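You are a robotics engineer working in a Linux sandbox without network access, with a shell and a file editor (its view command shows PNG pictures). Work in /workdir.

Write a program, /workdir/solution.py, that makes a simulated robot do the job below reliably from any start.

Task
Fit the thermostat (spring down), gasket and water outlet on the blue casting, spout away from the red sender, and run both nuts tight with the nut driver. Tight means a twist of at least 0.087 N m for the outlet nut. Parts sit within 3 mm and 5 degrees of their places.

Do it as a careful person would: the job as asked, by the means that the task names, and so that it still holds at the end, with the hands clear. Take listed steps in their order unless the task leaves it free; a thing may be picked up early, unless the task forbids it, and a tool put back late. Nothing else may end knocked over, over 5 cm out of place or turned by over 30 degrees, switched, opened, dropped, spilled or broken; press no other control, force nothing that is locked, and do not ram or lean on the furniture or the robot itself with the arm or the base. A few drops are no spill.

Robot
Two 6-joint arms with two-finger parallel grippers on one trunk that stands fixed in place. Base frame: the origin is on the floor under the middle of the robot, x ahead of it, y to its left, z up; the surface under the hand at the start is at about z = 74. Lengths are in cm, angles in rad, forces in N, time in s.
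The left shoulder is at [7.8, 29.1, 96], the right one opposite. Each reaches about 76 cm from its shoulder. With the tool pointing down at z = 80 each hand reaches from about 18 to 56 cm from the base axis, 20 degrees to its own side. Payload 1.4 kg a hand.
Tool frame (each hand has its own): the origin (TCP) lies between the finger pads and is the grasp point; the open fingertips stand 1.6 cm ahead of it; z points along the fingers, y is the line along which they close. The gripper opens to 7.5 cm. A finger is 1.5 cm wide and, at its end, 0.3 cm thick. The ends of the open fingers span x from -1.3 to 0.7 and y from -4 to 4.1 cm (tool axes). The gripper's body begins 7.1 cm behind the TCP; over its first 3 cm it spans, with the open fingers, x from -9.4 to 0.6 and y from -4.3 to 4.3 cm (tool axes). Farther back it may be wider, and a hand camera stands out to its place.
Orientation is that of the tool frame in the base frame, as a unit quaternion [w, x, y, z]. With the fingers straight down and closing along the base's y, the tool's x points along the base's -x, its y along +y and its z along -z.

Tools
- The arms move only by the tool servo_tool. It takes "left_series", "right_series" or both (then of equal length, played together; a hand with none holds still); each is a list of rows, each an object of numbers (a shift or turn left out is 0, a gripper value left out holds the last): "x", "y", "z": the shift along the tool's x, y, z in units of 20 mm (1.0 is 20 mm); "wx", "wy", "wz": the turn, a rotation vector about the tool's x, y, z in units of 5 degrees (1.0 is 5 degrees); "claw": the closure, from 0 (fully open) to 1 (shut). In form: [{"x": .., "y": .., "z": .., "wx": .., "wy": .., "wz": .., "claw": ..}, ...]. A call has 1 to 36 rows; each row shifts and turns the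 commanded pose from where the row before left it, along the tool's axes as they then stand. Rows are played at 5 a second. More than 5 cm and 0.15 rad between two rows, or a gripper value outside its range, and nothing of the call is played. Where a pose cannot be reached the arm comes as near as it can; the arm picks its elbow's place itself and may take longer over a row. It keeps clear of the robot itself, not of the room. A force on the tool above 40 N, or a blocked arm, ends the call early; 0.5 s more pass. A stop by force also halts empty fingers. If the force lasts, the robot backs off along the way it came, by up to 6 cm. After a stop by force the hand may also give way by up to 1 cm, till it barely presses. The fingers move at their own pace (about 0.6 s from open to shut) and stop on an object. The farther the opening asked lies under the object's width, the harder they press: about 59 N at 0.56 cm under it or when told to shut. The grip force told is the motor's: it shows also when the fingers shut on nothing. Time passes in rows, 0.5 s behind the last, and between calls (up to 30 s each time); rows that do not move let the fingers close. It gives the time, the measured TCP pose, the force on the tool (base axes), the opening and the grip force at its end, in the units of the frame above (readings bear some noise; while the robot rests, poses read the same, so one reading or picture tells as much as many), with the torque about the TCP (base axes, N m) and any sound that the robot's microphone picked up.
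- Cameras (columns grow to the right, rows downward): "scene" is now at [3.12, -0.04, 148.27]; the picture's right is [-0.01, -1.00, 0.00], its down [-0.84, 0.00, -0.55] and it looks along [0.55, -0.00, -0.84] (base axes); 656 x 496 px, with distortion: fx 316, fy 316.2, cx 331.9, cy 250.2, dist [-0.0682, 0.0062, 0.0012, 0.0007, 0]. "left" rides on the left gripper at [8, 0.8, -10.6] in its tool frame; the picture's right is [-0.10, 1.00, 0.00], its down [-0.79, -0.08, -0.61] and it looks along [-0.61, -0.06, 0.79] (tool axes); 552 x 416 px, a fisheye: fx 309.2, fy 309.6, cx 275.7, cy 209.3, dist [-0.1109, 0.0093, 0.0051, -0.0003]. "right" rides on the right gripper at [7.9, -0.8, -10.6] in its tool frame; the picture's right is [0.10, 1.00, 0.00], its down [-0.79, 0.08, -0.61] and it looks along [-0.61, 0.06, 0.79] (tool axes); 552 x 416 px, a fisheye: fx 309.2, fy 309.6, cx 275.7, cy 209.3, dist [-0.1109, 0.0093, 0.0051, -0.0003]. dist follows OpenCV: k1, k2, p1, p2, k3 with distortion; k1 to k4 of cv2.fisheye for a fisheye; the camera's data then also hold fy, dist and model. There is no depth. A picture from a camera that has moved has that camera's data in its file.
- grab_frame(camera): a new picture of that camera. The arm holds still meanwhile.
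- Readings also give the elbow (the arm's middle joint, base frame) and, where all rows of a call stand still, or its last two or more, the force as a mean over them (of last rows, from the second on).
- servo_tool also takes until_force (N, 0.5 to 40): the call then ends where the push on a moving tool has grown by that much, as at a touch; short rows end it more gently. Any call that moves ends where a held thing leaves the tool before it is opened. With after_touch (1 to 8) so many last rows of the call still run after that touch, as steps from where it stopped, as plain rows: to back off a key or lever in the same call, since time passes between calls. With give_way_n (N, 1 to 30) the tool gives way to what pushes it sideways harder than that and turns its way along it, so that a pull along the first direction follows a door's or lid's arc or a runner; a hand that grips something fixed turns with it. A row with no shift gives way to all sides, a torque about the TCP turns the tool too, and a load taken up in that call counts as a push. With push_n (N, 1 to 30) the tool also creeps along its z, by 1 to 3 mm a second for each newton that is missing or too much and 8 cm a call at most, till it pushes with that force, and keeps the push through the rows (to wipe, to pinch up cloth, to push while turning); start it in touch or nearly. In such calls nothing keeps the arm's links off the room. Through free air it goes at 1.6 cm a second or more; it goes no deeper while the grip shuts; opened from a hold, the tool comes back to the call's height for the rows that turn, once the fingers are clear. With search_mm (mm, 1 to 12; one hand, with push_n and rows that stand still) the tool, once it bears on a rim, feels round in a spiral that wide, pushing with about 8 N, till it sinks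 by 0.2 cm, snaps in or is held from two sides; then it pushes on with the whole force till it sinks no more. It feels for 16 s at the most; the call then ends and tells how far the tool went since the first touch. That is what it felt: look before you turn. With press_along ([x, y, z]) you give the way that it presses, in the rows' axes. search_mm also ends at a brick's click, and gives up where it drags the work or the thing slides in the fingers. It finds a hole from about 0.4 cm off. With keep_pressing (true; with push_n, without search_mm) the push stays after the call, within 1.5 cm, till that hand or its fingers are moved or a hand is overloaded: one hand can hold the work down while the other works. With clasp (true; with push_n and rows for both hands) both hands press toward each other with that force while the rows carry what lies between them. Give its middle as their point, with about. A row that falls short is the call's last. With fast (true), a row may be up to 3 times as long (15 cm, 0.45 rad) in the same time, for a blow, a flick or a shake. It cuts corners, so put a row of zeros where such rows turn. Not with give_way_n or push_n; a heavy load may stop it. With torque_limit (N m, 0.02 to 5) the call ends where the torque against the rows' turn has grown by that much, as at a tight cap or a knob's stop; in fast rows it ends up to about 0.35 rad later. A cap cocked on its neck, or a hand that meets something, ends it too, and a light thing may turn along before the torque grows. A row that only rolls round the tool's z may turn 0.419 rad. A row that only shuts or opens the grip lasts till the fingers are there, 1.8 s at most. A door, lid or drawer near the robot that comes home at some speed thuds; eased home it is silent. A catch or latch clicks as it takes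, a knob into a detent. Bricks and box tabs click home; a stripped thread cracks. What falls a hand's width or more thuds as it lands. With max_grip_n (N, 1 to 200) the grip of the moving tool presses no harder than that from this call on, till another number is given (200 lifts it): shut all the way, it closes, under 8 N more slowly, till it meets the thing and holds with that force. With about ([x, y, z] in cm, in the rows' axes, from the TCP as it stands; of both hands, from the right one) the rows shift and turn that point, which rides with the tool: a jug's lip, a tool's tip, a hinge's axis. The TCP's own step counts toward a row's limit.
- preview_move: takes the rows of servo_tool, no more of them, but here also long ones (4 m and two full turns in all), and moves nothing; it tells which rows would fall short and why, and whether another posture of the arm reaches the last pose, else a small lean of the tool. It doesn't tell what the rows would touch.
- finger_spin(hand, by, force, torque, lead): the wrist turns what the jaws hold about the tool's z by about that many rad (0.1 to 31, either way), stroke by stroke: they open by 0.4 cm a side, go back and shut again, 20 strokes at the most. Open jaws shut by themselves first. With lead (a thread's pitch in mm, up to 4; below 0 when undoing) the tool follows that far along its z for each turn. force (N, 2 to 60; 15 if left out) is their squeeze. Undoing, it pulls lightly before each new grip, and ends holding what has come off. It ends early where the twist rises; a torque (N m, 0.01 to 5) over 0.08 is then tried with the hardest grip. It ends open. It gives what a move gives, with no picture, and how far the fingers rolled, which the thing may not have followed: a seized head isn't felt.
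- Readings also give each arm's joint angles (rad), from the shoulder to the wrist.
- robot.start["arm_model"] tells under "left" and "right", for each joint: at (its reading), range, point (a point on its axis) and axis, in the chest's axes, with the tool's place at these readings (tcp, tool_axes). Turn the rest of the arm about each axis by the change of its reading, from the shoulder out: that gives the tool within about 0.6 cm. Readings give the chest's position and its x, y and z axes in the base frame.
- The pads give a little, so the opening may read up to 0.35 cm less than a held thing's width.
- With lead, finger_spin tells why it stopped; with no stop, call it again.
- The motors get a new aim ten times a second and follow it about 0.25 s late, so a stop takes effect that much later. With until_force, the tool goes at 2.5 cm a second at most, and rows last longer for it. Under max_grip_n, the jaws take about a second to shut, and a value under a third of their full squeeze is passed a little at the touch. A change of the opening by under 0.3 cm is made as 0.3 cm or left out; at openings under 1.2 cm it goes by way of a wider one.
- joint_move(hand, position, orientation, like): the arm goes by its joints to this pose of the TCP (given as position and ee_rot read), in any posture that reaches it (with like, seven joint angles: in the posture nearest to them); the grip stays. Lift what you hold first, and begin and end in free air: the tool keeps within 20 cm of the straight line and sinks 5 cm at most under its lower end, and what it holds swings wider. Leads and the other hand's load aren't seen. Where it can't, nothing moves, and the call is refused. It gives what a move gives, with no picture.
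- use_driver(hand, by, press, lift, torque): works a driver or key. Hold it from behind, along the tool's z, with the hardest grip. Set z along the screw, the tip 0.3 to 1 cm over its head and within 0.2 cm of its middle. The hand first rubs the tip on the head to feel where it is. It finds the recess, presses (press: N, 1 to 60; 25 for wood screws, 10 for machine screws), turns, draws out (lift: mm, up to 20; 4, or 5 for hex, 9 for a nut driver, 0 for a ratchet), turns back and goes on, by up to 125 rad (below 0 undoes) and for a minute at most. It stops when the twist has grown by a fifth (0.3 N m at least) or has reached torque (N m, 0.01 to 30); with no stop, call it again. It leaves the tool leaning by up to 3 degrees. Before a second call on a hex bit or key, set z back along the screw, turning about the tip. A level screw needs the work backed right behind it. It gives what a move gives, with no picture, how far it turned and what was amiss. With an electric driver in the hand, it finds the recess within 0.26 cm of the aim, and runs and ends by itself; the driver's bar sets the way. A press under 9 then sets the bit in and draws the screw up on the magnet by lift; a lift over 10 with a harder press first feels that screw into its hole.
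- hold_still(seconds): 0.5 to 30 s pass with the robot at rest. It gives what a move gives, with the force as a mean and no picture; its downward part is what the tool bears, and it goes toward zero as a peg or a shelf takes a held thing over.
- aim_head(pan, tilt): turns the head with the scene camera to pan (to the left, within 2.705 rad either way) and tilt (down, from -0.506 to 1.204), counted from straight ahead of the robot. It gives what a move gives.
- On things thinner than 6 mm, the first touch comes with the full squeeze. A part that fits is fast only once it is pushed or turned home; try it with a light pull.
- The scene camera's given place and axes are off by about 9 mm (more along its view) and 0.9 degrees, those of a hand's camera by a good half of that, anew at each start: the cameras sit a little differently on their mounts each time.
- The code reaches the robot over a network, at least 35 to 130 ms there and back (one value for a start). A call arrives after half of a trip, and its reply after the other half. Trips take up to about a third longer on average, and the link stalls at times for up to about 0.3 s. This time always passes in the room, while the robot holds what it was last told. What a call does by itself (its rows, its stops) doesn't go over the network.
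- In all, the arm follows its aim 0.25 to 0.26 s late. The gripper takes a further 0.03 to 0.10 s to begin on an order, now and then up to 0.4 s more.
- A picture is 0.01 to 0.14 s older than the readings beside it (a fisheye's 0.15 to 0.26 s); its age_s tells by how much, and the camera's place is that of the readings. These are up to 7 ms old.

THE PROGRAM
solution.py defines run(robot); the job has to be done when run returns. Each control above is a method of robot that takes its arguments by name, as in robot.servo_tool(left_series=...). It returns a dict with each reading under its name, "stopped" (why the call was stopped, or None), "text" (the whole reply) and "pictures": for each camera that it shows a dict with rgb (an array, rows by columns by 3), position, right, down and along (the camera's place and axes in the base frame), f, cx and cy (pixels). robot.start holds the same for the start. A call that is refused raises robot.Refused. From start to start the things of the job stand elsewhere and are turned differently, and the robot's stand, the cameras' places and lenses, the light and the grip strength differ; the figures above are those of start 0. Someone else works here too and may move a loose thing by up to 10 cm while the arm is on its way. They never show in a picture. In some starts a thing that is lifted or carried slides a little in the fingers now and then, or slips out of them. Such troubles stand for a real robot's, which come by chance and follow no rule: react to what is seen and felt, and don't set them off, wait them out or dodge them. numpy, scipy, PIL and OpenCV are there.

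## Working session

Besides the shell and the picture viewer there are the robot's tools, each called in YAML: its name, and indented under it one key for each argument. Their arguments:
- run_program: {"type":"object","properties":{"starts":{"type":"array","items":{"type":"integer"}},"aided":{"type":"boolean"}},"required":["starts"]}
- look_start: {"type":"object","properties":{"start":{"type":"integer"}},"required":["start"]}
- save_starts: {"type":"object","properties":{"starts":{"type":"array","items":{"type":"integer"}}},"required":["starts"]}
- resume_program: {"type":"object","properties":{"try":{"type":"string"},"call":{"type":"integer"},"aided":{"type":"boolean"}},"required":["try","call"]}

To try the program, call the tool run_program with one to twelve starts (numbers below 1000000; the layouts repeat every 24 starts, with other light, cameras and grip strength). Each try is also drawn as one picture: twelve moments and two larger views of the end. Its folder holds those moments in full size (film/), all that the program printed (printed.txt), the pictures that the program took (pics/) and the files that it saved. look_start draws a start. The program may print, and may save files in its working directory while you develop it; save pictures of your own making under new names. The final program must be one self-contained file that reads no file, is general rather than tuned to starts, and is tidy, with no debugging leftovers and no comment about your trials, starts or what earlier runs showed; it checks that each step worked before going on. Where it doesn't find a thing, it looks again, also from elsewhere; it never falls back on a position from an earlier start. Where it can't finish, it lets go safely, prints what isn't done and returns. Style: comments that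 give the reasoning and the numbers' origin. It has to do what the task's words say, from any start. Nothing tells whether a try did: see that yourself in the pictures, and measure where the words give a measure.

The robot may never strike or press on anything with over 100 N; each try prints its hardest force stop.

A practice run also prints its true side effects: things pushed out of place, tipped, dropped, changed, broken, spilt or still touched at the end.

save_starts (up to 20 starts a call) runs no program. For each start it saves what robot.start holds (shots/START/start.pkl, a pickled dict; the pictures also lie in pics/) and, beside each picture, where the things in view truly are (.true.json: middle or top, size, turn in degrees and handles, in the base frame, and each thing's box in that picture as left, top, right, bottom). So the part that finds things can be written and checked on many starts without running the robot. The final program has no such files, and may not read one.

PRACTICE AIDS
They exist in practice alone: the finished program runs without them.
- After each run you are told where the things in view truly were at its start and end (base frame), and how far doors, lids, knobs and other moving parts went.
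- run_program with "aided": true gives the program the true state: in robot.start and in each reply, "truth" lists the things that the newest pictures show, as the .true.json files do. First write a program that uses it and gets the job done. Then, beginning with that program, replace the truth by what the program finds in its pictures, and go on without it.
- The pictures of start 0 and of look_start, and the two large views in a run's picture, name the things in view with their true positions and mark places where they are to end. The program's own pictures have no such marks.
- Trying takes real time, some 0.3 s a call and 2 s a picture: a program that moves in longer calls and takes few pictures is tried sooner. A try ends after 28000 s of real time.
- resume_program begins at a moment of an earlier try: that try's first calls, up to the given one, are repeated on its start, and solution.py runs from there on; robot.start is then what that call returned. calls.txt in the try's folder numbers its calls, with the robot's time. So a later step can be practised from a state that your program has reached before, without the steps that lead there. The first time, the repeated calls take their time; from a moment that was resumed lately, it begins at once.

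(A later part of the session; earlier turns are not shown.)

```bash
cd /workdir; cat src/70_handling.py src/55_things.py
```

```text
# ---------------------------------------------------------------- taking things and putting them down

HOVER = 3.5


class Handling(Bench):

    def stops(self, thing):
        """Poses on a free place in which a thing can be left to be taken anew, and what each costs at least."""
        if thing is self.gasket:      # it can't be pinched off a bare top
            return spun(thing.home, 180)[:, None], np.full(2, np.inf)
        reach = np.linalg.norm(thing.corners[:, :2], axis=1).max()
        obstacles = self.all_but(thing)
        places = []
        for x, y in box(np.arange(-22, 15, 2), np.arange(-28, 29, 2), [0])[:, :2]:
            level = BOARD_TOP if over_board((x, y)) > 0 else TABLE
            if abs(over_board((x, y))) > max(reach + 0.5, 3):
                around = np.vstack([ring(r, level + 0.7, 12) for r in np.linspace(0, reach + 2, 5)]) + [x, y, 0]
                if obstacles.clearance(around).min() > 0.65:
                    places.append(np.array([x, y, level]))
        # The hands turn farthest in front of the casting.
        places.sort(key=lambda p: np.linalg.norm(p[:2] - [-16, 0.4 * thing.pose[1, 3]]))
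        if not places:
            raise Failed(f'there is no free place for the {thing.name}')
        lying = thing.laid(frame(rot=thing.pose[:3, :3]))
        poses = [(turn(Z, a) @ lying, np.inf) for a in degrees(0, 360, 15)]
        if thing in self.nuts and abs(thing.pose[2, 2]) < 0.9:
            # Let go with a tilt of up to 30 degrees, a nut falls on its face; it would take 48 to fall back.
            poses += [(thing.laid(turn(Z, a) @ turn(X, tilt)), 1 + 2 * tilt ** 2)
                      for a in degrees(0, 360, 15) for tilt in degrees(-30, 31, 15)]
        return frame(places[0]) @ np.array([[p] for p, _ in poses]), np.array([c for _, c in poses])

    def plan(self, thing, goals, extra=0.0):
        """The best hand, grasp and place to carry a thing to, and whether that is a goal or just a stop on the way.

        Each goal is a series of poses that must all be had; `extra` adds a cost for each hand and grasp."""
        obstacles = self.all_but(thing) + self.room
        poses = thing.pose @ thing.grasps
        # At a lean of about 25 degrees the camera sees most and the wedge of the fingers is still clear of things.
        lean = np.arccos(-thing.grasps[:, 2, 2]) * np.sign(-thing.grasps[:, 2, 0] + 1e-9)
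        style = thing.penalty + np.where(thing.penalty < MAKESHIFT, (lean - 0.45) ** 2, 0)
        taking = style + [self.costs(hand, poses, thing.open, obstacles) for hand in self.hands]
        for cost, hand in zip(taking, self.hands):
            # A hand that is there already needn't look again.
            cost -= 0.3 * np.array([np.isfinite(c) and self.is_over(hand, p) for c, p in zip(cost, poses)])

        def leaving(places, wanted):
            cost = np.full((2, len(places), len(poses)), np.inf)
            for i, hand in enumerate(self.hands):
                tools = places[:, :, None] @ thing.grasps[wanted[i]]
                cost[i][:, wanted[i]] = self.costs(hand, tools, thing.loosened, obstacles).max(1)
            return cost

        fit_for_goal = np.where(thing.penalty < MAKESHIFT, extra, np.inf) + np.zeros((2, 1))
        places, cost = goals, leaving(goals, np.isfinite(taking + fit_for_goal)) + fit_for_goal[:, None]
        if np.isinf((taking[:, None] + cost).min()):
            onward = leaving(goals, np.isfinite(fit_for_goal)).min(1) + fit_for_goal
            places, to_go = self.stops(thing)
            there = leaving(places, np.ones((2, len(poses)), bool))
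            # Work back from the goals: each round allows one more stop.
            for _ in range(3):
                to_go = np.minimum(to_go, 1 + (there + style + onward[:, None]).min((0, 2)))
                cost = there + to_go[:, None]
                onward = np.minimum(onward, cost.min(1))
        total = taking[:, None] + cost
        if np.isinf(total.min()):
            thing.pose = None      # it may have been seen wrongly
            raise Failed(f'the {thing.name} can\'t be reached as it lies')
        hand, place, grasp = np.unravel_index(total.argmin(), total.shape)
        return self.hands[hand], thing.grasps[grasp], places[place, 0], places is goals

    def is_over(self, hand, pose):
        distance, angle = gap(hand.pose, raised(pose, HOVER))
        return distance < 1.5 and angle < 0.3

    def best_place(self, hand, places, extra=0.0):
        """Of several series of poses for the thing held, the first pose of the easiest; None if none can be had."""
        thing = hand.held
        cost = self.costs(hand, places @ inv(hand.grip), thing.loosened, self.all_but(thing) + self.room).max(1) + extra
        return places[cost.argmin(), 0] if np.isfinite(cost.min()) else None

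    def take(self, thing, goals, extra=0.0):
        """Get a thing into a hand that can bring it to one of the goals; returns that hand and goal."""
        seen = False
        for _ in range(14):
            hand = self.holder(thing)
            if hand:
                goal = self.best_place(hand, goals)
                if goal is not None:
                    return hand, goal
                self.put_aside(hand)
            if thing.pose is None:
                self.find(thing)
                seen = False
            hand, grasp, place, final = self.plan(thing, goals, extra)
            if not (seen and self.is_over(hand, thing.pose @ grasp)):
                self.go(hand, raised(thing.pose @ grasp, HOVER), thing.open)
                seen = self.spot(thing, [self.look(hand)])
                continue
            seen = False
            if not self.pick(hand, thing, grasp):
                continue
            if not final:
                self.set_down(hand, place)
            elif (np.array(gap(inv(hand.grip), grasp)) < [0.5, 0.2]).all():
                return hand, place
        raise Failed(f'the {thing.name} could not be taken')

    def pick(self, hand, thing, grasp):
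        """From above a thing: close in, look again, grip and lift. Says whether it is in the hand."""
        hand.line(raised(thing.pose @ grasp, 1.0), opening=thing.open)
        view = self.look(hand)
        fit = locate(thing.shape, thing.pose, [view], spread(thing.pose, 0.12, 0.02, 0.005, 0.05), self.all_but(thing), draws=3)
        if fit.merit < 0.5:
            hand.rise(HOVER - 1)
            return False
        thing.pose = fit.pose
        hand.line(thing.pose @ grasp, 3)
        hand.settle(thing.pose @ grasp)
        hand.jaws(0, thing.squeeze)
        # The pads give by up to 0.35 cm.
        if not -0.45 < hand.opening - thing.width < 0.3:
            hand.jaws(thing.open)
            hand.rise(HOVER)
            return False
        # Closing has centred it between the pads and turned a nut's flats to them.
        hand.held, hand.grip = thing, inv(hand.pose) @ thing.pose
        hand.grip[1, 3] = inv(grasp)[1, 3]
        if thing in self.nuts and abs(thing.pose[2, 2]) > 0.9:
            hand.grip = hand.grip @ turn(Z, wrap(np.arctan2(-hand.grip[1, 0], hand.grip[1, 1]), np.pi / 3))
        thing.fitted = False
        thing.last = hand.load
        # A nut that has dropped onto its stud may have caught there.
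        self.lift(hand, 0.3 if thing in self.nuts and thing.in_place() else 4.5)
        self.see_held(hand, 0.1)
        return True

    def lift(self, hand, height):
        """Raise the thing held. A socket binds under the least twist or lean and would take the casting along,
        so the driver is first drawn up with a light pull and a wobble."""
        start = hand.load
        if hand.held is self.driver and tilt_of(start) < 0.3:
            for n in range(4):
                here = raised(start, (hand.load - start)[2, 3])
                leans = [turn([np.cos(0.9 * k), np.sin(0.9 * k), 0], (1.5 + 0.5 * n) * DEG) for k in range(16)]
                hand.guide(*[(raised(here, 0.04 * k) @ lean @ turn(Z, (2 + n) * DEG * (-1) ** (k // 2)), 3 * Z, 1)
                             for k, lean in enumerate(leans)])
                if hand.load[2, 3] > start[2, 3] + 1.0:
                    break
            else:
                raise Failed('the nut driver is stuck')
        hand.rise(height - (hand.load - start)[2, 3])

    def see_held(self, hand, doubt=0.03):
        """Look at the thing in the hand, which may have slid; returns its pose."""
        thing, view = hand.held, self.look(hand)
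        if self.lost(hand):
            raise Failed(f'the {thing.name} is not in the hand')
        others, believed = self.all_but(thing), hand.load

        def seek(spreads, pivot=0.0, draws=6):
            grip = turn(Y, pivot) @ hand.grip
            rates = np.stack([unscrew(inv(grip) @ screw(1e-4 * d) @ grip) * 1e4 for d in np.eye(6)], 1)
            return locate(thing.shape, hand.pose @ grip, [view], rates @ covariance(spreads) @ rates.T, others, draws=draws)

        fit = seek([doubt] * 3 + [doubt / 3] * 3, draws=2)
        # Between the pads it can shift along the tool's x and z and turn about its y, by up to 2 cm and 25 degrees.
        slid = [seek([0.3, 0.05, 0.3, 0.02, 0.15, 0.02])]
        if slid[0].merit < 0.7:
            far = min(1.2, 0.5 * thing.size)
            slid += [seek([far, 0.05, far, 0.02, 0.07, 0.02], pivot, 0) for pivot in degrees(-32, 33, 8)]
        fit = max([fit] + slid, key=lambda f: f.merit + 0.1 * (f is fit))
        if fit.share < 0.4:
            raise Failed(f'the {thing.name} can\'t be made out in the hand')
        hand.grip, thing.last = inv(hand.pose) @ fit.pose, fit.pose
        if (np.array(gap(believed, fit.pose)) > [0.8, 0.25]).any():
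            raise Failed(f'the {thing.name} has slid in the fingers')
        return fit.pose

    def lost(self, hand):
        """Whether the jaws have shut on nothing; what they held is then to be looked for below them."""
        if hand.held and hand.opening < 0.5 * hand.held.width:
            hand.held.last, hand.held.pose, hand.held = hand.load, None, None
            return True
        return False

    def bring(self, hand, goal, height):
        """Carry the thing held to `height` above a goal, and correct its place by eye."""
        if gap(hand.load, raised(goal, height))[0] > 3.5:
            self.go(hand, raised(goal, height + 2) @ inv(hand.grip))
            self.see_held(hand, 0.05)
        for _ in range(3):
            hand.line(raised(goal, height) @ inv(hand.grip), 3)
            believed = hand.load
            if gap(self.see_held(hand), believed)[0] < 0.2:
                break
        hand.settle(raised(goal, height) @ inv(hand.grip), tries=2)

    def rub(self, hand, pose, radius, force):
        """Press the thing held on and lead it round a spiral, out and back, so that it finds its place."""
        radii = radius * np.interp(np.arange(28), [0, 12, 19, 27], [0.3, 1, 1, 0])
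        spiral = [shift(r * np.cos(a), r * np.sin(a), 0) @ pose for r, a in zip(radii, degrees(0, 28 * 45, 45))]
        hand.guide((pose, 0 * Z, 3 + int(4 * gap(hand.load, pose)[0])), (pose, -force * Z, 3), *[(p, -force * Z, 1) for p in spiral])

    def let_go(self, hand, room=1.2, lift=4.0):
        """Stop pressing, open the jaws and draw them off upward."""
        hand.line(hand.pose)
        hand.held.pose, hand.held = hand.load, None
        hand.jaws(min(WIDEST, hand.opening + room))
        hand.rise(lift)

    def set_down(self, hand, place):
        thing = hand.held
        self.bring(hand, place, 1.0)
        hand.guide((place, 0 * Z, 6), (place, -2 * Z, 3))
        self.let_go(hand)
        thing.pose = frame(place[:3, 3], thing.pose[:3, :3])
        self.spot(thing, [self.look(hand)])

    def put_aside(self, hand):
        places, _ = self.stops(hand.held)
        place = self.best_place(hand, places)
        if place is None:
            raise Failed(f'the {hand.held.name} can\'t be laid down')
        self.set_down(hand, place)


# ---------------------------------------------------------------- loose things

def degrees(*args):
    return np.arange(*args) * DEG


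def spun(t, step):
    return np.array([t @ turn(Z, a) for a in degrees(0, 360, step)])


def spread_out(poses, balls):
    return np.einsum('nij,bj->nbi', poses[:, :3, :3], balls[:, :3]) + poses[:, None, :3, 3]


def pinches(point, depth, headings, leans):
    return [pinch(point, heading, lean, depth) for heading in headings for lean in leans]


def over_board(point):
    """How far inside the board's edge a point is."""
    return min(15 - abs(point[0] - 5), 34 - abs(point[1]))


def spread(pose, across, up, tilt, spin):
    """A covariance in a thing's own frame, from spreads along and about the board's axes."""
    rot = np.kron(np.eye(2), pose[:3, :3])
    return rot.T @ np.diag(np.square([across, across, up, tilt, tilt, spin])) @ rot


class Thing:
    """A loose thing: how it looks, how it can lie and how it can be held.

    middle, size: the middle and about the least width of its patch of paint
    rests: the ways it can lie, as (tilt, the direction in its own frame that it has fallen to, headings to try)
    twins: turns in its own frame that leave it the same
    width, room: the jaws' opening on it, and how much more to come in; squeeze: their force
    weight: in N, from how far the arm sags with it"""

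    def __init__(self, name, shape, paint, middle, size, rests, twins, width, room, squeeze, weight=0.0):
        self.name, self.shape, self.paint, self.middle, self.size = name, shape, paint, np.array(middle, float), size
        self.twins, self.width, self.open, self.squeeze = np.array(twins), width, width + room, squeeze
        self.weight, self.loosened = weight, width + 0.5      # the least opening that lets it go
        self.corners = np.vstack([solid[3] for solid in shape.solids])
        self.rests = [self.laid(turn(Z, a * DEG) @ turn(Y, tilt * DEG) @ turn(Z, -towards * DEG))
                      for tilt, towards, headings in rests for a in headings]
        few = self.corners[np.unique(np.round(self.corners / 0.7), axis=0, return_index=True)[1]]
        self.balls = np.c_[few, np.zeros(len(few))]
        self.grasps, self.penalty = np.zeros((0, 4, 4)), np.zeros(0)
        self.pose = self.goal = self.slack = self.home = None
        self.last = shift(-8, 0, 0)             # where it was last known to be
        self.fitted = self.tight = False

    def belongs(self, goal, *slack):
        """Its place in the end, and how far from that it may seem to be: across, up, in tilt and in spin (degrees)."""
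        self.goal, self.slack = goal, np.array(slack)
        return self

    def in_place(self):
        if self.pose is None:
            return False
        off = inv(self.goal) @ self.like(self.pose, self.goal)
        return ([np.hypot(*off[:2, 3]), off[2, 3], tilt_of(off) / DEG, abs(yaw_of(off)) / DEG] < self.slack).all()

    def laid(self, pose):
        return raised(pose, -apply(pose, self.corners)[:, 2].min())

    def allow(self, grasps, penalty=0.0):
        """Add grasps (tool poses in its own frame), save those in which the open hand would be inside it."""
        grasps, balls = np.array(grasps), hand_balls(self.open)
        grasps = grasps[(self.shape.clearance(spread_out(grasps, balls)) - balls[:, 3]).min(1) > 0]
        self.grasps = np.concatenate([self.grasps, grasps])
        self.penalty = np.r_[self.penalty, np.full(len(grasps), penalty)]
        return self

    def like(self, pose, other):
        """Of the poses that look the same as this one, the nearest to another."""
        twins = pose @ self.twins
        return twins[np.einsum('nij,ij->n', twins[:, :3, :3], other[:3, :3]).argmax()]

    def guesses(self, view, masked, scenery):
        """Resting poses, with scores, on the patches of its paint that are not masked."""
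        found = []
        middles = np.array([apply(rest, self.middle) for rest in self.rests])
        for uv in view.patches(self.paint, self.size, masked):
            for level, height in ((a, b) for a in LEVELS for b in set(middles[:, 2].round(2))):
                place = view.on_level(uv, level + height)[0]
                room = scenery.clearance(np.vstack([ring(0.5 * self.size, level - 0.1, 8), (level + 0.3) * Z]) + place * [1, 1, 0])
                borne, free = level == TABLE or room[:-1].min() < 0, room[-1] > 0 or over_board(place) < 0.5 * self.size
                if borne and free:
                    found += [sweep(self.shape, frame(place - middle) @ rest, view, self.paint, 0.7 * self.size)
                              for rest, middle in zip(self.rests, middles) if middle[2].round(2) == height]
        return found


# The heights of all that a thing can lie on: table, board, cleats, the casting's two ledges, blocks, face and flange.
LEVELS = (TABLE, BOARD_TOP, -4.9, -4.35, -3.0, -2.6, 0, GASKET_THICK + FLANGE_THICK)
MAKESHIFT = 3.0      # the penalty of a grasp that only serves to lay a thing down better
FALLEN = 2.0         # and of one that only serves to stand the driver in its holder


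def make_nut_thing(side):
    nut = Thing('nut', NUT, BRASS, [0, 0, 0], 0.5, [(0, 0, (0, 20, 40)), (90, 90, range(0, 180, 30))],
                [*spun(np.eye(4), 60), *spun(turn(X, np.pi), 60)], 1.0, 1.1, 30)
    # Next to the board's edge there is only room for fingers that are set back or come at an angle to the flats;
    # the closing pads then turn the nut square.
    for askew in (0, -20, 20):
        for back in (0, 0.3, 0.55):
            grasps = [g for a in degrees(askew, 360 + askew, 60)
                      for g in pinches(apply(turn(Z, a), [-back, 0, 0]), 0.3, [a], degrees(0, 41, 8))]
            nut.allow(grasps, MAKESHIFT if back > 0.4 else 2 * back + 0.03 * abs(askew))
    # A nut on its side is taken across its corners, if need be only by its nearer end.
    lying = turn(Y, np.pi / 2) @ turn(Z, -np.pi / 2)
    for back, steepest in ((0, 40), (0.3, 40), (0.55, 32), (0.7, 16), (0.85, 16)):
        nut.allow([twin @ inv(lying) @ g for twin in nut.twins
                   for g in pinches([-back, 0, 0], 0.4, [0], degrees(-16, steepest + 1, 8))], MAKESHIFT + 3 * back)
    return nut.belongs(shift(0, side * STUD_Y, NUT_STARTED), 0.2, 0.3, 12, 180)


def make_things():
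    same, every = np.eye(4), range(0, 360, 20)
    thermostat = Thing('thermostat', THERMOSTAT, BRASS, [0, 0, 0], 2.0, [(0, 0, [0]), (56, 0, every), (146, 0, every)],
                       spun(same, 15), 3.1, 1.6, 40, 0.7)
    thermostat.allow(pinches([0, 0, 0.72], 0.45, degrees(0, 360, 15), degrees(-45, 61, 7.5)))
    thermostat.belongs(shift(0, 0, SEAT), 0.2, 0.13, 2.5, 180)
    # The gasket is taken by its wall, between the rails that it lies on, and lightly.
    gasket = Thing('gasket', GASKET, GREEN, [0, 0, 0], 3.0, [(0, 0, range(0, 180, 15))], spun(same, 180), 1.35, 1.0, 8)
    for a in np.r_[degrees(-20, 21, 10), degrees(160, 201, 10)]:
        gasket.allow(pinches(apply(turn(Z, a), [3.02, 0, 0.08]), 0.45, [a - 90 * DEG, a + 90 * DEG], degrees(0, 51, 7.5)))
    gasket.belongs(same, 0.25, 0.22, 3.5, 4).home = shift(6.5, 22, -4.7)
    outlet = Thing('outlet', OUTLET, GREY, [0.8, 0, 2.0], 3.6, [(0, 0, range(0, 360, 15))], [same], 5.2, 1.6, 200, 1.6)
    outlet.allow(pinches([0, 0, 2.0], 0.95, degrees(0, 360, 10), degrees(0, 61, 7.5)))
    outlet.belongs(shift(0, 0, GASKET_THICK), 0.25, 0.25, 3, 4)
    driver = Thing('nut driver', DRIVER, BRASS, [0, 0, 7.0], 2.4, [(90, 90, every)], spun(same, 60), 2.85, 2.3, 200, 1.2)
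    driver.allow(pinches([0, 0, 7.4], 2.0, degrees(0, 360, 60), degrees(10, 66, 5)))
    # A fallen driver is taken across its handle. Only with the hand leaning well towards the socket can it be stood up.
    lying = turn(Y, np.pi / 2) @ turn(Z, -np.pi / 2)
    for headings, leans, penalty in (([0], degrees(-30, -19, 5), FALLEN), ([0, np.pi], degrees(0, 41, 10), MAKESHIFT)):
        driver.allow([twin @ inv(lying) @ g for twin in driver.twins for g in pinches([7, 0, 0], 1.1, headings, leans)], penalty)
    driver.loosened = driver.open
    driver.home = driver.belongs(frame([*HOLDER[:2], BOARD_TOP]), 0.4, 0.6, 8, 180).goal
    return [thermostat, gasket, outlet, driver, make_nut_thing(1), make_nut_thing(-1)]
```

```bash
cd /workdir; cat src/60_bench.py src/50_hand.py
```

```text
# ---------------------------------------------------------------- the bench: where things are, and getting about

# Places that the hand cameras are pointed at to see the whole bench; the later ones only when something is missing.
SURVEY = [(-9, 4), (-9, 21), (6, 6), (-9, -4), (-9, -21), (7, -16)]
OUTSKIRTS = [(10, -4), (8, 22), (8, -27), (-19, 12), (-19, -12), (-12, 34), (-12, -34)]
# Long moves stay above the tallest loose thing, since any of them may have been moved.
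LOOSE_ZONE = Shape().solid(box((-30, 21), (-45, 45), (TABLE, 3.2)))


class Bench:
    """Both hands, where everything is, and moving among it."""

    def __init__(self, robot):
        self.robot = robot
        self.hands = [Hand(robot, 'left'), Hand(robot, 'right')]
        self.things = make_things()
        self.thermostat, self.gasket, self.outlet, self.driver, *self.nuts = self.things
        self.room = Shape()
        self.blind = 0        # pictures in a row that did not show the board in its place

    def other(self, hand):
        return self.hands[hand is self.hands[0]]

    def holder(self, thing):
        return next((hand for hand in self.hands if hand.held is thing), None)

    def loose(self, but=()):
        for hand in self.hands:
            if hand.held:
                hand.held.pose = hand.load
        return sum((t.shape.placed(t.pose) for t in self.things if t.pose is not None and not t.fitted and t not in but), Shape())

    def scenery(self):
        """What stays put: the cameras find their own place by it."""
        fitted = [t.shape.placed(t.pose) for t in self.things if t.fitted]
        return sum(fitted, BOARD + (CASTING if fitted else BARE_CASTING))

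    def all_but(self, *things):
        rest = [t.shape.placed(t.pose) for t in self.things if t.fitted and t not in things]
        return sum(rest, self.loose(things) + BOARD + CASTING)

    # -- finding things

    def find_board(self):
        """Find the board by the blue casting in the head's picture, and start the arms' estimates from it."""
        for hand in self.hands:
            if hand.estimate.foot is None:
                hand.swing([hand.rest])
            else:
                self.park(hand)
        for pan, tilt in ((0, 1.0), (0.4, 0.9), (-0.4, 0.9), (0, 1.15)):
            self.robot.aim_head(pan=pan, tilt=tilt)
            view = View(self.robot.grab_frame(camera='scene')['pictures']['scene'])
            _, _, stats, middles = cv2.connectedComponentsWithStats((view.paint(BLUE, 2.0) > 0.5).astype(np.uint8))
            found = []
            for pixels, uv in zip(stats[1:, 4], middles[1:]):
                p = view.on_level(uv, FACE - 2.5)[0]
                # From the head the casting covers about 150 square cm.
                if 40 < pixels * (np.linalg.norm(p - view.eye) / view.focal[0]) ** 2 < 400 and np.hypot(*p[:2]) < 80:
                    for yaw in (0, -0.3, 0.3):
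                        guess = shift(p[0] + 1.5, p[1], FACE) @ turn(Z, yaw)
                        guess = guess @ screw(search_paint(self.scenery(), guess, [view], [2, 2, 0.3, 0.01, 0.01, 0.12])[0])
                        found.append(fit_edges(self.scenery(), guess, [view], [1, 1, 1, 0.02, 0.02, 0.03], widest=3))
            best = max(found, key=lambda fit: fit.merit, default=None)
            if best and best.merit > 0.5:
                break
        else:
            raise Failed('the blue casting was not found')
        # The head's view is least sure along its own direction, so slide along that to the known height.
        place = view.on_level(view.pixels(best.pose[:3, 3]), FACE)[0]
        board = frame((place + [*best.pose[:2, 3], FACE]) / 2) @ turn(Z, yaw_of(best.pose))
        for hand in self.hands:
            hand.estimate.place(board)
        self.blind = 0
        # The table, the instruction leaflet behind the board, and the robot's own beam.
        self.room = Shape().solid(box((-60, 60), (-90, 90), (TABLE - 9, TABLE))).solid(box((20.7, 40), (-23, 23), (TABLE, 25)))
        self.room += Shape().solid(box((0, 17), (-45, 45), (74, 93))).placed(inv(board))

    def look(self, hand):
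        view = hand.look(self.scenery(), self.loose())
        self.blind = 0 if view.fit else self.blind + view.strange
        if self.blind > 1:
            raise Failed('the board is not where it was')
        return view

    def look_at(self, hand, point, distance=17.0):
        """Go to where a point shows just short of the fingertips, and take a picture."""
        towards = point - apply(hand.estimate.base(), hand.arm.root)
        aside, lean = (a.ravel() for a in np.meshgrid(degrees(-45, 46, 15), degrees(0, 61, 7.5)))
        poses = np.array([tool_pose(point, np.arctan2(towards[1], towards[0]) + a, b) @ shift(3, 0, -distance)
                          for a, b in zip(aside, lean)])
        cost = self.costs(hand, poses, WIDEST, self.room + LOOSE_ZONE, 0) + aside ** 2 + 2 * lean ** 2
        if np.isinf(cost.min()):
            return None
        self.go(hand, poses[cost.argmin()], WIDEST)
        return self.look(hand)

    def look_from_afar(self, point):
        """The same, with the nearer hand that can."""
        hands = sorted(self.hands, key=lambda hand: np.linalg.norm(apply(hand.estimate.base(), hand.arm.root) - point))
        return self.look_at(hands[0], point) or self.look_at(hands[1], point)

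    def survey(self):
        views = [self.look_at(self.hands[y < 0], np.array([x, y, BOARD_TOP])) for x, y in SURVEY]
        for thing in (self.driver, self.gasket, self.thermostat, self.outlet, *self.nuts):
            self.spot(thing, [view for view in views if view and view.fit])

    def spot(self, thing, views):
        """Find a thing in new pictures, wherever it lies; says whether they show it."""
        others, taken, before = self.all_but(thing), self.loose([thing]), thing.pose
        # The casting's face and bolts are as grey as the outlet; otherwise only things of the same paint mislead.
        masked = others if thing.paint == GREY else taken + others.of_paint(thing.paint)
        guesses = sorted((g for view in views for g in thing.guesses(view, masked, others)), key=lambda g: -g[0])
        guesses = [pose for score, pose in guesses if score > 0.1 and taken.clearance(apply(pose, thing.middle)) > 0]
        known = [g for g in (before, thing.home) if g is not None]
        if before is None and gap(thing.last, thing.goal)[0] < 6:
            known.append(frame(thing.goal[:3, 3]) @ turn(Z, yaw_of(thing.last) * (thing.slack[3] > 90)))
        fits = [fit_edges(thing.shape, g, views, spread(g, 0.1 + 0.15 * thing.size, 0.04, 0.01, 0.2), others, widest=4)
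                for g in guesses[:10 if thing in self.nuts else 5] + known]

        def worth(fit):
            # Most things stand on the board or table, and most stay where they were.
            low = apply(fit.pose, thing.corners)[:, 2].min() < BOARD_TOP + 0.2
            stayed = before is not None and gap(fit.pose, before)[0] < 1.5
            return fit.merit + 0.03 * (abs(fit.pose[2, 2]) > 0.9) + 0.03 * low + 0.1 * stayed

        best = max(fits, default=None, key=worth)
        if best and not (thing is self.driver and tilt_of(best.pose) < 0.2) and (thing not in self.nuts or best.merit < 0.55):
            # It may lean on something, so free its height and tilt where that fits clearly better.
            tries = [(best.pose, 1, 3)] + [(g, 2.5, 16) for g in [best.pose] + known if best.merit < 0.6]
            free = max((locate(thing.shape, g, views, spread(g, 0.1 * thing.size * k, 0.15 * k, 0.08 * k, 0.1 * k), others, draws=n)
                        for g, k, n in tries), key=worth)
            best = free if free.merit > max(best.merit + 0.06, 0.65) else best
        if best is None or best.merit < 0.55:
            thing.pose = None
            return False
        stayed = before is not None and gap(thing.like(best.pose, before), before)[1] < 0.6
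        thing.pose = thing.last = thing.like(best.pose, before) if stayed else best.pose
        return True

    def find(self, thing):
        """Look for a lost thing from one place after another, beginning where it was."""
        near = thing.last[:3, 3]
        places = sorted(SURVEY + OUTSKIRTS, key=lambda p: np.linalg.norm(p - near[:2]))
        for point in [[*near[:2], min(near[2], 0)]] + [[*p, BOARD_TOP] for p in places]:
            view = self.look_from_afar(np.array(point))
            if view and view.fit and self.spot(thing, [view]):
                return
        raise Failed(f'the {thing.name} was not found')

    # -- getting about

    def clearances(self, poses, balls, obstacles):
        return (obstacles.clearance(spread_out(np.asarray(poses), balls)) - balls[:, 3]).min(1)

    def travel(self, hand, target, opening=None):
        """Swing the arm to a pose, over whatever is in the way."""
        balls = hand_balls(max(hand.opening, opening or 0))
        if hand.held:
            balls = np.vstack([balls, np.c_[apply(hand.grip, hand.held.balls[:, :3]), hand.held.balls[:, 3]]])
        obstacles = self.all_but(hand.held) + self.room

        def above(pose, height):
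            """Higher up the arm reaches less far, so draw back as well where needed."""
            back = unit((apply(hand.estimate.base(), hand.arm.root) - pose[:3, 3]) * [1, 1, 0])
            angles = hand.estimate.angles(np.array([frame(s * back + height * Z) @ pose for s in np.arange(0, height + 1)]))
            good = np.flatnonzero(hand.arm.room(angles) > 0.01)
            return [angles[good[0]]] if height > 0.5 and len(good) else []

        goal = hand.estimate.angles(target)
        if hand.arm.room(goal) < 0:
            raise Failed(f'a pose is out of the {hand.side} arm\'s reach')
        ends = np.array([hand.pose, target])
        needed = min(1.5, self.clearances(ends, balls, obstacles).min() - 0.1)
        least = np.zeros(2)
        if gap(*ends)[0] > 9:
            least = np.maximum(0, LOOSE_ZONE.solids[0][3][:, 2].max() + 1 - (spread_out(ends, balls)[..., 2] - balls[:, 3]).min(1))
        heights = sorted(((a, b) for a in (0, 4, 9, 15) for b in (0, 4, 9, 15)), key=sum)
        for a, b in [*(least + heights), *heights]:
            way = above(hand.pose, a) + above(target, b) + [goal]
            path = np.vstack([np.linspace(a, b, int(2 + 50 * abs(a - b).max())) for a, b in zip([hand.q] + way, way)])
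            if self.clearances([hand.estimate.tool(q) for q in path], balls, obstacles).min() >= needed:
                return hand.swing(way, opening)
        raise Failed(f'no free way for the {hand.side} arm')

    def park(self, hand):
        if abs(hand.q - hand.rest).max() > 0.1:
            self.travel(hand, hand.estimate.tool(hand.rest))

    def go(self, hand, target, opening=None):
        self.park(self.other(hand))
        self.travel(hand, target, opening)

    def costs(self, hand, poses, opening, obstacles, hover=3.0):
        """How awkward each tool pose is, with the way down to it; infinite where it can't be had."""
        shape, poses = poses.shape[:-2], poses.reshape(-1, 4, 4)
        cost = np.zeros(len(poses))
        for height in (0, hover):
            q = hand.estimate.angles(raised(poses, height))
            # A nearly straight elbow makes the hand's place uncertain.
            cost += np.where(hand.arm.room(q) > 0.06, 2 * np.maximum(0, 1.0 - q[:, 2] - hand.arm.bend) ** 2
                             + 0.03 * q[:, 5] ** 2 + 0.05 * q[:, 4] ** 2, np.inf)
        # Fingers that point upward or along the table are never of use.
        good = np.flatnonzero(np.isfinite(cost) & (poses[:, 2, 2] < -0.3))
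        free = np.full(len(poses), -1.0)
        if len(good):
            poses, back = np.unique(poses[good].round(3), axis=0, return_inverse=True)
            balls = hand_balls(opening)
            free[good] = np.minimum(*[self.clearances(raised(poses, h), balls, obstacles) for h in (0.35, hover)])[back.ravel()]
        return (cost + np.where(free > 0.1, 2 * np.maximum(0, 0.45 - free), np.inf)).reshape(shape)


# ---------------------------------------------------------------- a hand

WIDEST = 7.5
STIFFNESS = np.array([300, 290, 280, 16, 28, 15])      # N m per rad, from each joint's lag under a known load


def hand_balls(opening):
    """Balls (x, y, z, radius; tool frame) that cover the hand; the radii include a margin, the least at the tips."""
    zs = np.array([1.6, 1.1, 0.6, 0.1, -0.4, -1.4, -2.4, -3.4, -4.4, -5.4, -6.4])
    thick, back = np.interp(-zs, -FINGER_Z, FINGER_THICK), np.interp(-zs, -FINGER_Z, FINGER_BACK)
    balls = [[0.72 + s * (b - 0.72), side * (opening / 2 + out * t * (1 - 0.6 * s)), z, 0.06 * (1.6 - z)]
             for z, t, b in zip(zs, thick, back) for side in (-1, 1) for s in (0, 0.5, 1) for out in (0, 1)]
    balls += [[x, y, -8.3, 2.2] for x in (-8, -4.4, -0.8) for y in (-3.5, 0, 3.5)]      # palm
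    balls += [[-4.4, 0, z, 5.0] for z in (-13, -17, -21)]                               # wrist
    balls += [[x, 0, -12, 1.8] for x in (2, 4, 6)] + [[9, 0, -11.8, 3.3]]               # camera on its stalk
    return np.array(balls)


def pinch(point, heading, lean, depth):
    """The tool's pose with its fingertips `depth` below a point that lies midway across the pads."""
    x, z = np.r_[0.72, 0.72, FINGER_BACK[:6]], np.r_[-6, 1.6, FINGER_Z[:6]]
    ahead, up = z * np.sin(lean) - x * np.cos(lean), -x * np.sin(lean) - z * np.cos(lean)
    low = up.argmin()
    level = up[low] + depth
    middle = (np.interp(level, up[low::-1], ahead[low::-1]) + np.interp(level, up[low:], ahead[low:])) / 2
    return frame(point) @ turn(Z, heading) @ shift(-middle, 0, -level) @ turn(Y, -lean) @ DOWN


def raised(t, height):
    return shift(0, 0, height) @ t


def eased(n):
    """Shares of a way for n rows that start and stop softly."""
    return (1 - np.cos(np.arange(1, n + 1) * np.pi / n)) / 2


class Hand:
    """One arm. Poses are those of the true tool in the board's frame, unless they are called read or sent."""

    def __init__(self, robot, side):
        self.robot, self.side = robot, side
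        self.arm = Linkage(robot.start['arm_model'][side], robot.start['chest position'])
        self.estimate = self.q = self.held = self.grip = None
        self.take(robot.start)
        self.sent = self.read
        self.lens = View(robot.start['pictures'][side])
        self.mount = inv(self.read) @ self.lens.told
        self.estimate = Estimate(self.arm, self.mount)
        outward = np.sign(self.arm.root[1])
        self.rest = self.arm.inverse(tool_pose([25, 42 * outward, 98], 0.5 * outward, 0))
        self.finger_looks = 0
        self.casts = []

    @property
    def pose(self):
        return self.estimate.tool(self.q)

    @property
    def load(self):
        """The pose of the thing held."""
        return self.pose @ self.grip

    def note(self, read):
        q = self.arm.inverse(read)
        if np.isfinite(q).all():
            if self.estimate:
                self.estimate.moved(q - self.q)
            self.read, self.q = read, q

    def take(self, reply):
        w, x, y, z = reply[self.side + '_ee_rot']
        self.note(frame(reply[self.side + '_position'], Rotation.from_quat([x, y, z, w]).as_matrix()))
        self.opening = reply[self.side + '_opening']
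        self.force, self.torque = np.array(reply[self.side + '_ft_force']), np.array(reply[self.side + '_torque'])
        self.reply = reply

    # -- moving

    def play(self, sent, openings=None, **options):
        """Send poses as rows. If the robot stops them early, that is a failure."""
        rows = []
        for pose, opening in zip(sent, np.broadcast_to(np.array(openings), len(sent))):
            start = self.sent
            n = int(max(np.divide(gap(start, pose), [4.5, 0.14]))) + 1       # a row may take 5 cm and 0.15 rad
            for k in range(n):
                step = unscrew(inv(self.sent) @ blend(start, pose, (k + 1) / n))
                rows.append(dict(zip(('x', 'y', 'z', 'wx', 'wy', 'wz'), np.r_[step[:3] / 2, step[3:] / (5 * DEG)].tolist())))
                if opening is not None:
                    rows[-1]['claw'] = float(np.clip(1 - opening / WIDEST, 0, 1))
                self.sent = self.sent @ screw(step)
        for i in range(0, len(rows), 36):
            self.take(self.robot.servo_tool(**{self.side + '_series': rows[i:i + 36]}, **options))
            stopped = self.reply['stopped']
            if stopped:
                self.anchor()
                raise Failed(f'the {self.side} arm was stopped: {stopped}')

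    def anchor(self):
        """Rows count from the robot's own aim. That is unknown after a stop, and creeps by 0.2 mm with each stroke of
        work in contact; a joint move on the spot sets it anew."""
        x, y, z, w = Rotation.from_matrix(self.read[:3, :3]).as_quat().tolist()
        try:
            reply = self.robot.joint_move(hand=self.side, position=self.read[:3, 3].tolist(), orientation=[w, x, y, z],
                                          like=list(self.reply[self.side + '_joint angles']))
        except self.robot.Refused:
            if self.reply['stopped']:
                self.sent = self.read
            return
        self.sent = self.read
        self.take(reply)

    def commands(self, poses, force=0 * Z):
        """What to send for these poses. The thing held is borne, and exerts a force (N) through its origin."""
        angles = self.estimate.angles(np.array(poses))
        if self.arm.room(angles).min() < 0:
            raise Failed(f'a pose is out of the {self.side} arm\'s reach')
        if self.held:
            force = force + self.held.weight * Z
            # The joints are springs, the wrist's much softer than the others: just aiming below a surface would
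            # shove sideways as hard as down. So each joint is led by its own share of the load.
            for q in angles:
                tips = np.array([(self.estimate.tool(q + d) @ self.grip)[:3, 3] for d in np.eye(7, 6) * 1e-5])
                q += (tips[:6] - tips[6]) * 1e3 @ force / STIFFNESS
        return [self.arm.forward(q) for q in angles]

    def swing(self, waypoints, opening=None):
        """Go through joint angles at up to 20 cm and 0.7 rad a second."""
        sent, here = [], self.arm.inverse(self.sent)
        for there in waypoints:
            for n in range(2, 200):
                leg = [self.arm.forward(here + s * (there - here)) for s in np.r_[0, eased(n)]]
                if (np.array([gap(a, b) for a, b in zip(leg, leg[1:])]) < [4.0, 0.14]).all():
                    break
            sent, here = sent + leg[1:], there
        self.play(sent + sent[-1:], opening)

    def line(self, target, speed=6.0, opening=None):
        """Go straight to a pose at up to `speed` cm a second."""
        start, end = self.sent, self.commands([target])[0]
        distance, angle = gap(start, end)
        n = int(np.ceil(max(1, 8 * distance / speed, 12 * angle)))
        self.play([blend(start, end, s) for s in eased(n)] + [end], opening)

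    def rise(self, height):
        """Go straight up, as far as the arm reaches."""
        for pose in (raised(self.pose, h) for h in np.arange(height, 0, -0.5)):
            if self.arm.room(self.estimate.angles(pose)) > 0.02:
                return self.line(pose, 4)

    def guide(self, *legs):
        """Lead the thing held through legs of (its pose, the force it is to exert there, rows to get there)."""
        sent = [self.sent]
        for pose, force, rows in legs:
            start, end = sent[-1], self.commands([pose @ inv(self.grip)], force)[0]
            sent += [blend(start, end, (k + 1) / rows) for k in range(rows)]
        self.play(sent[1:] + sent[-1:])

    def settle(self, target, within=0.04, tries=4):
        """Friction leaves the arm 1 to 2 mm short of its aim: aim beyond by what is missing."""
        want = self.arm.forward(self.estimate.angles(target))
        for _ in range(tries):
            distance, angle = gap(self.read, want)
            if distance < within and angle < 10 * within * DEG + DEG or distance > 1.0:
                break
            self.play([self.sent @ screw(0.8 * unscrew(inv(self.read) @ want))] * 2)

    def jaws(self, opening, squeeze=200):
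        self.play([self.sent] * 5, opening, max_grip_n=squeeze)

    # -- seeing

    def camera(self, x=None):
        return self.estimate.tool(self.q, x) @ self.estimate.mount(x)

    def see_fingers(self, view):
        """The fingers' outline tells how the camera sits on the hand, which is off by up to a centimetre."""
        fingers = make_fingers(self.opening)
        view.pose = self.estimate.mount()

        def measure(prior):
            start = None
            if not self.finger_looks:
                light = cv2.GaussianBlur(np.log(view.rgb.mean(2) + 10), (0, 0), 1)
                slope = np.hypot(cv2.Sobel(light, -1, 1, 0), cv2.Sobel(light, -1, 0, 1)).clip(0, 0.8)
                shifts = np.stack(np.meshgrid(*[np.arange(-1.44, 1.45, 0.08)] * 3), -1).reshape(-1, 1, 3)
                score = sample(cv2.GaussianBlur(slope, (0, 0), 1), view.pixels(fingers.edges[::5, :3] + shifts)).mean(1)
                start = np.r_[shifts[score.argmax(), 0], 0, 0, 0]
            fit = fit_edges(fingers, np.eye(4), [view], prior, start=start, widest=2 if self.finger_looks else 4)
            return fit if fit.share > 0.6 else None

        if self.estimate.learn(lambda x: inv(self.estimate.mount(x)), measure, [0.03] * 3 + [0.003] * 3):
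            self.finger_looks += 1

    def look(self, scenery, others):
        """Take a picture and correct the estimate by where the scenery shows in it."""
        view = View(self.robot.grab_frame(camera=self.side)['pictures'][self.side])
        self.note(view.told @ inv(self.mount))
        if not self.held and self.opening > 4 and self.finger_looks < 8:
            self.see_fingers(view)
        view.screen = (make_fingers(self.opening) + PALM).placed(inv(self.estimate.mount()))
        view.pose = self.camera()
        cast = None if self.held else view.cast(BARE_WOOD[~(CASTING + others).hides(BARE_WOOD, view.eye)])
        self.casts += [] if cast is None else [cast]
        view.balance = np.median(self.casts or [np.ones(3)], axis=0).astype(np.float32)

        def measure(prior):
            # What is near the fingers counts most: errors of the lens then shift both alike.
            tip = self.pose[:3, 3]
            fit = locate(scenery, np.eye(4), [view], prior, others,
                         lambda e: 1 / (0.6 + (np.linalg.norm(e[:, :3] - tip, axis=1) / 20) ** 2))
            view.strange = fit.share < 0.5 and fit.count > 150
            return fit if fit.share > 0.5 and fit.count > 80 or fit.share > 0.7 and fit.count > 35 else None

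        view.fit = self.estimate.learn(lambda x: inv(self.camera(x)), measure, [0.01] * 3 + [0.0005] * 3)
        view.pose = self.camera()
        return view
```

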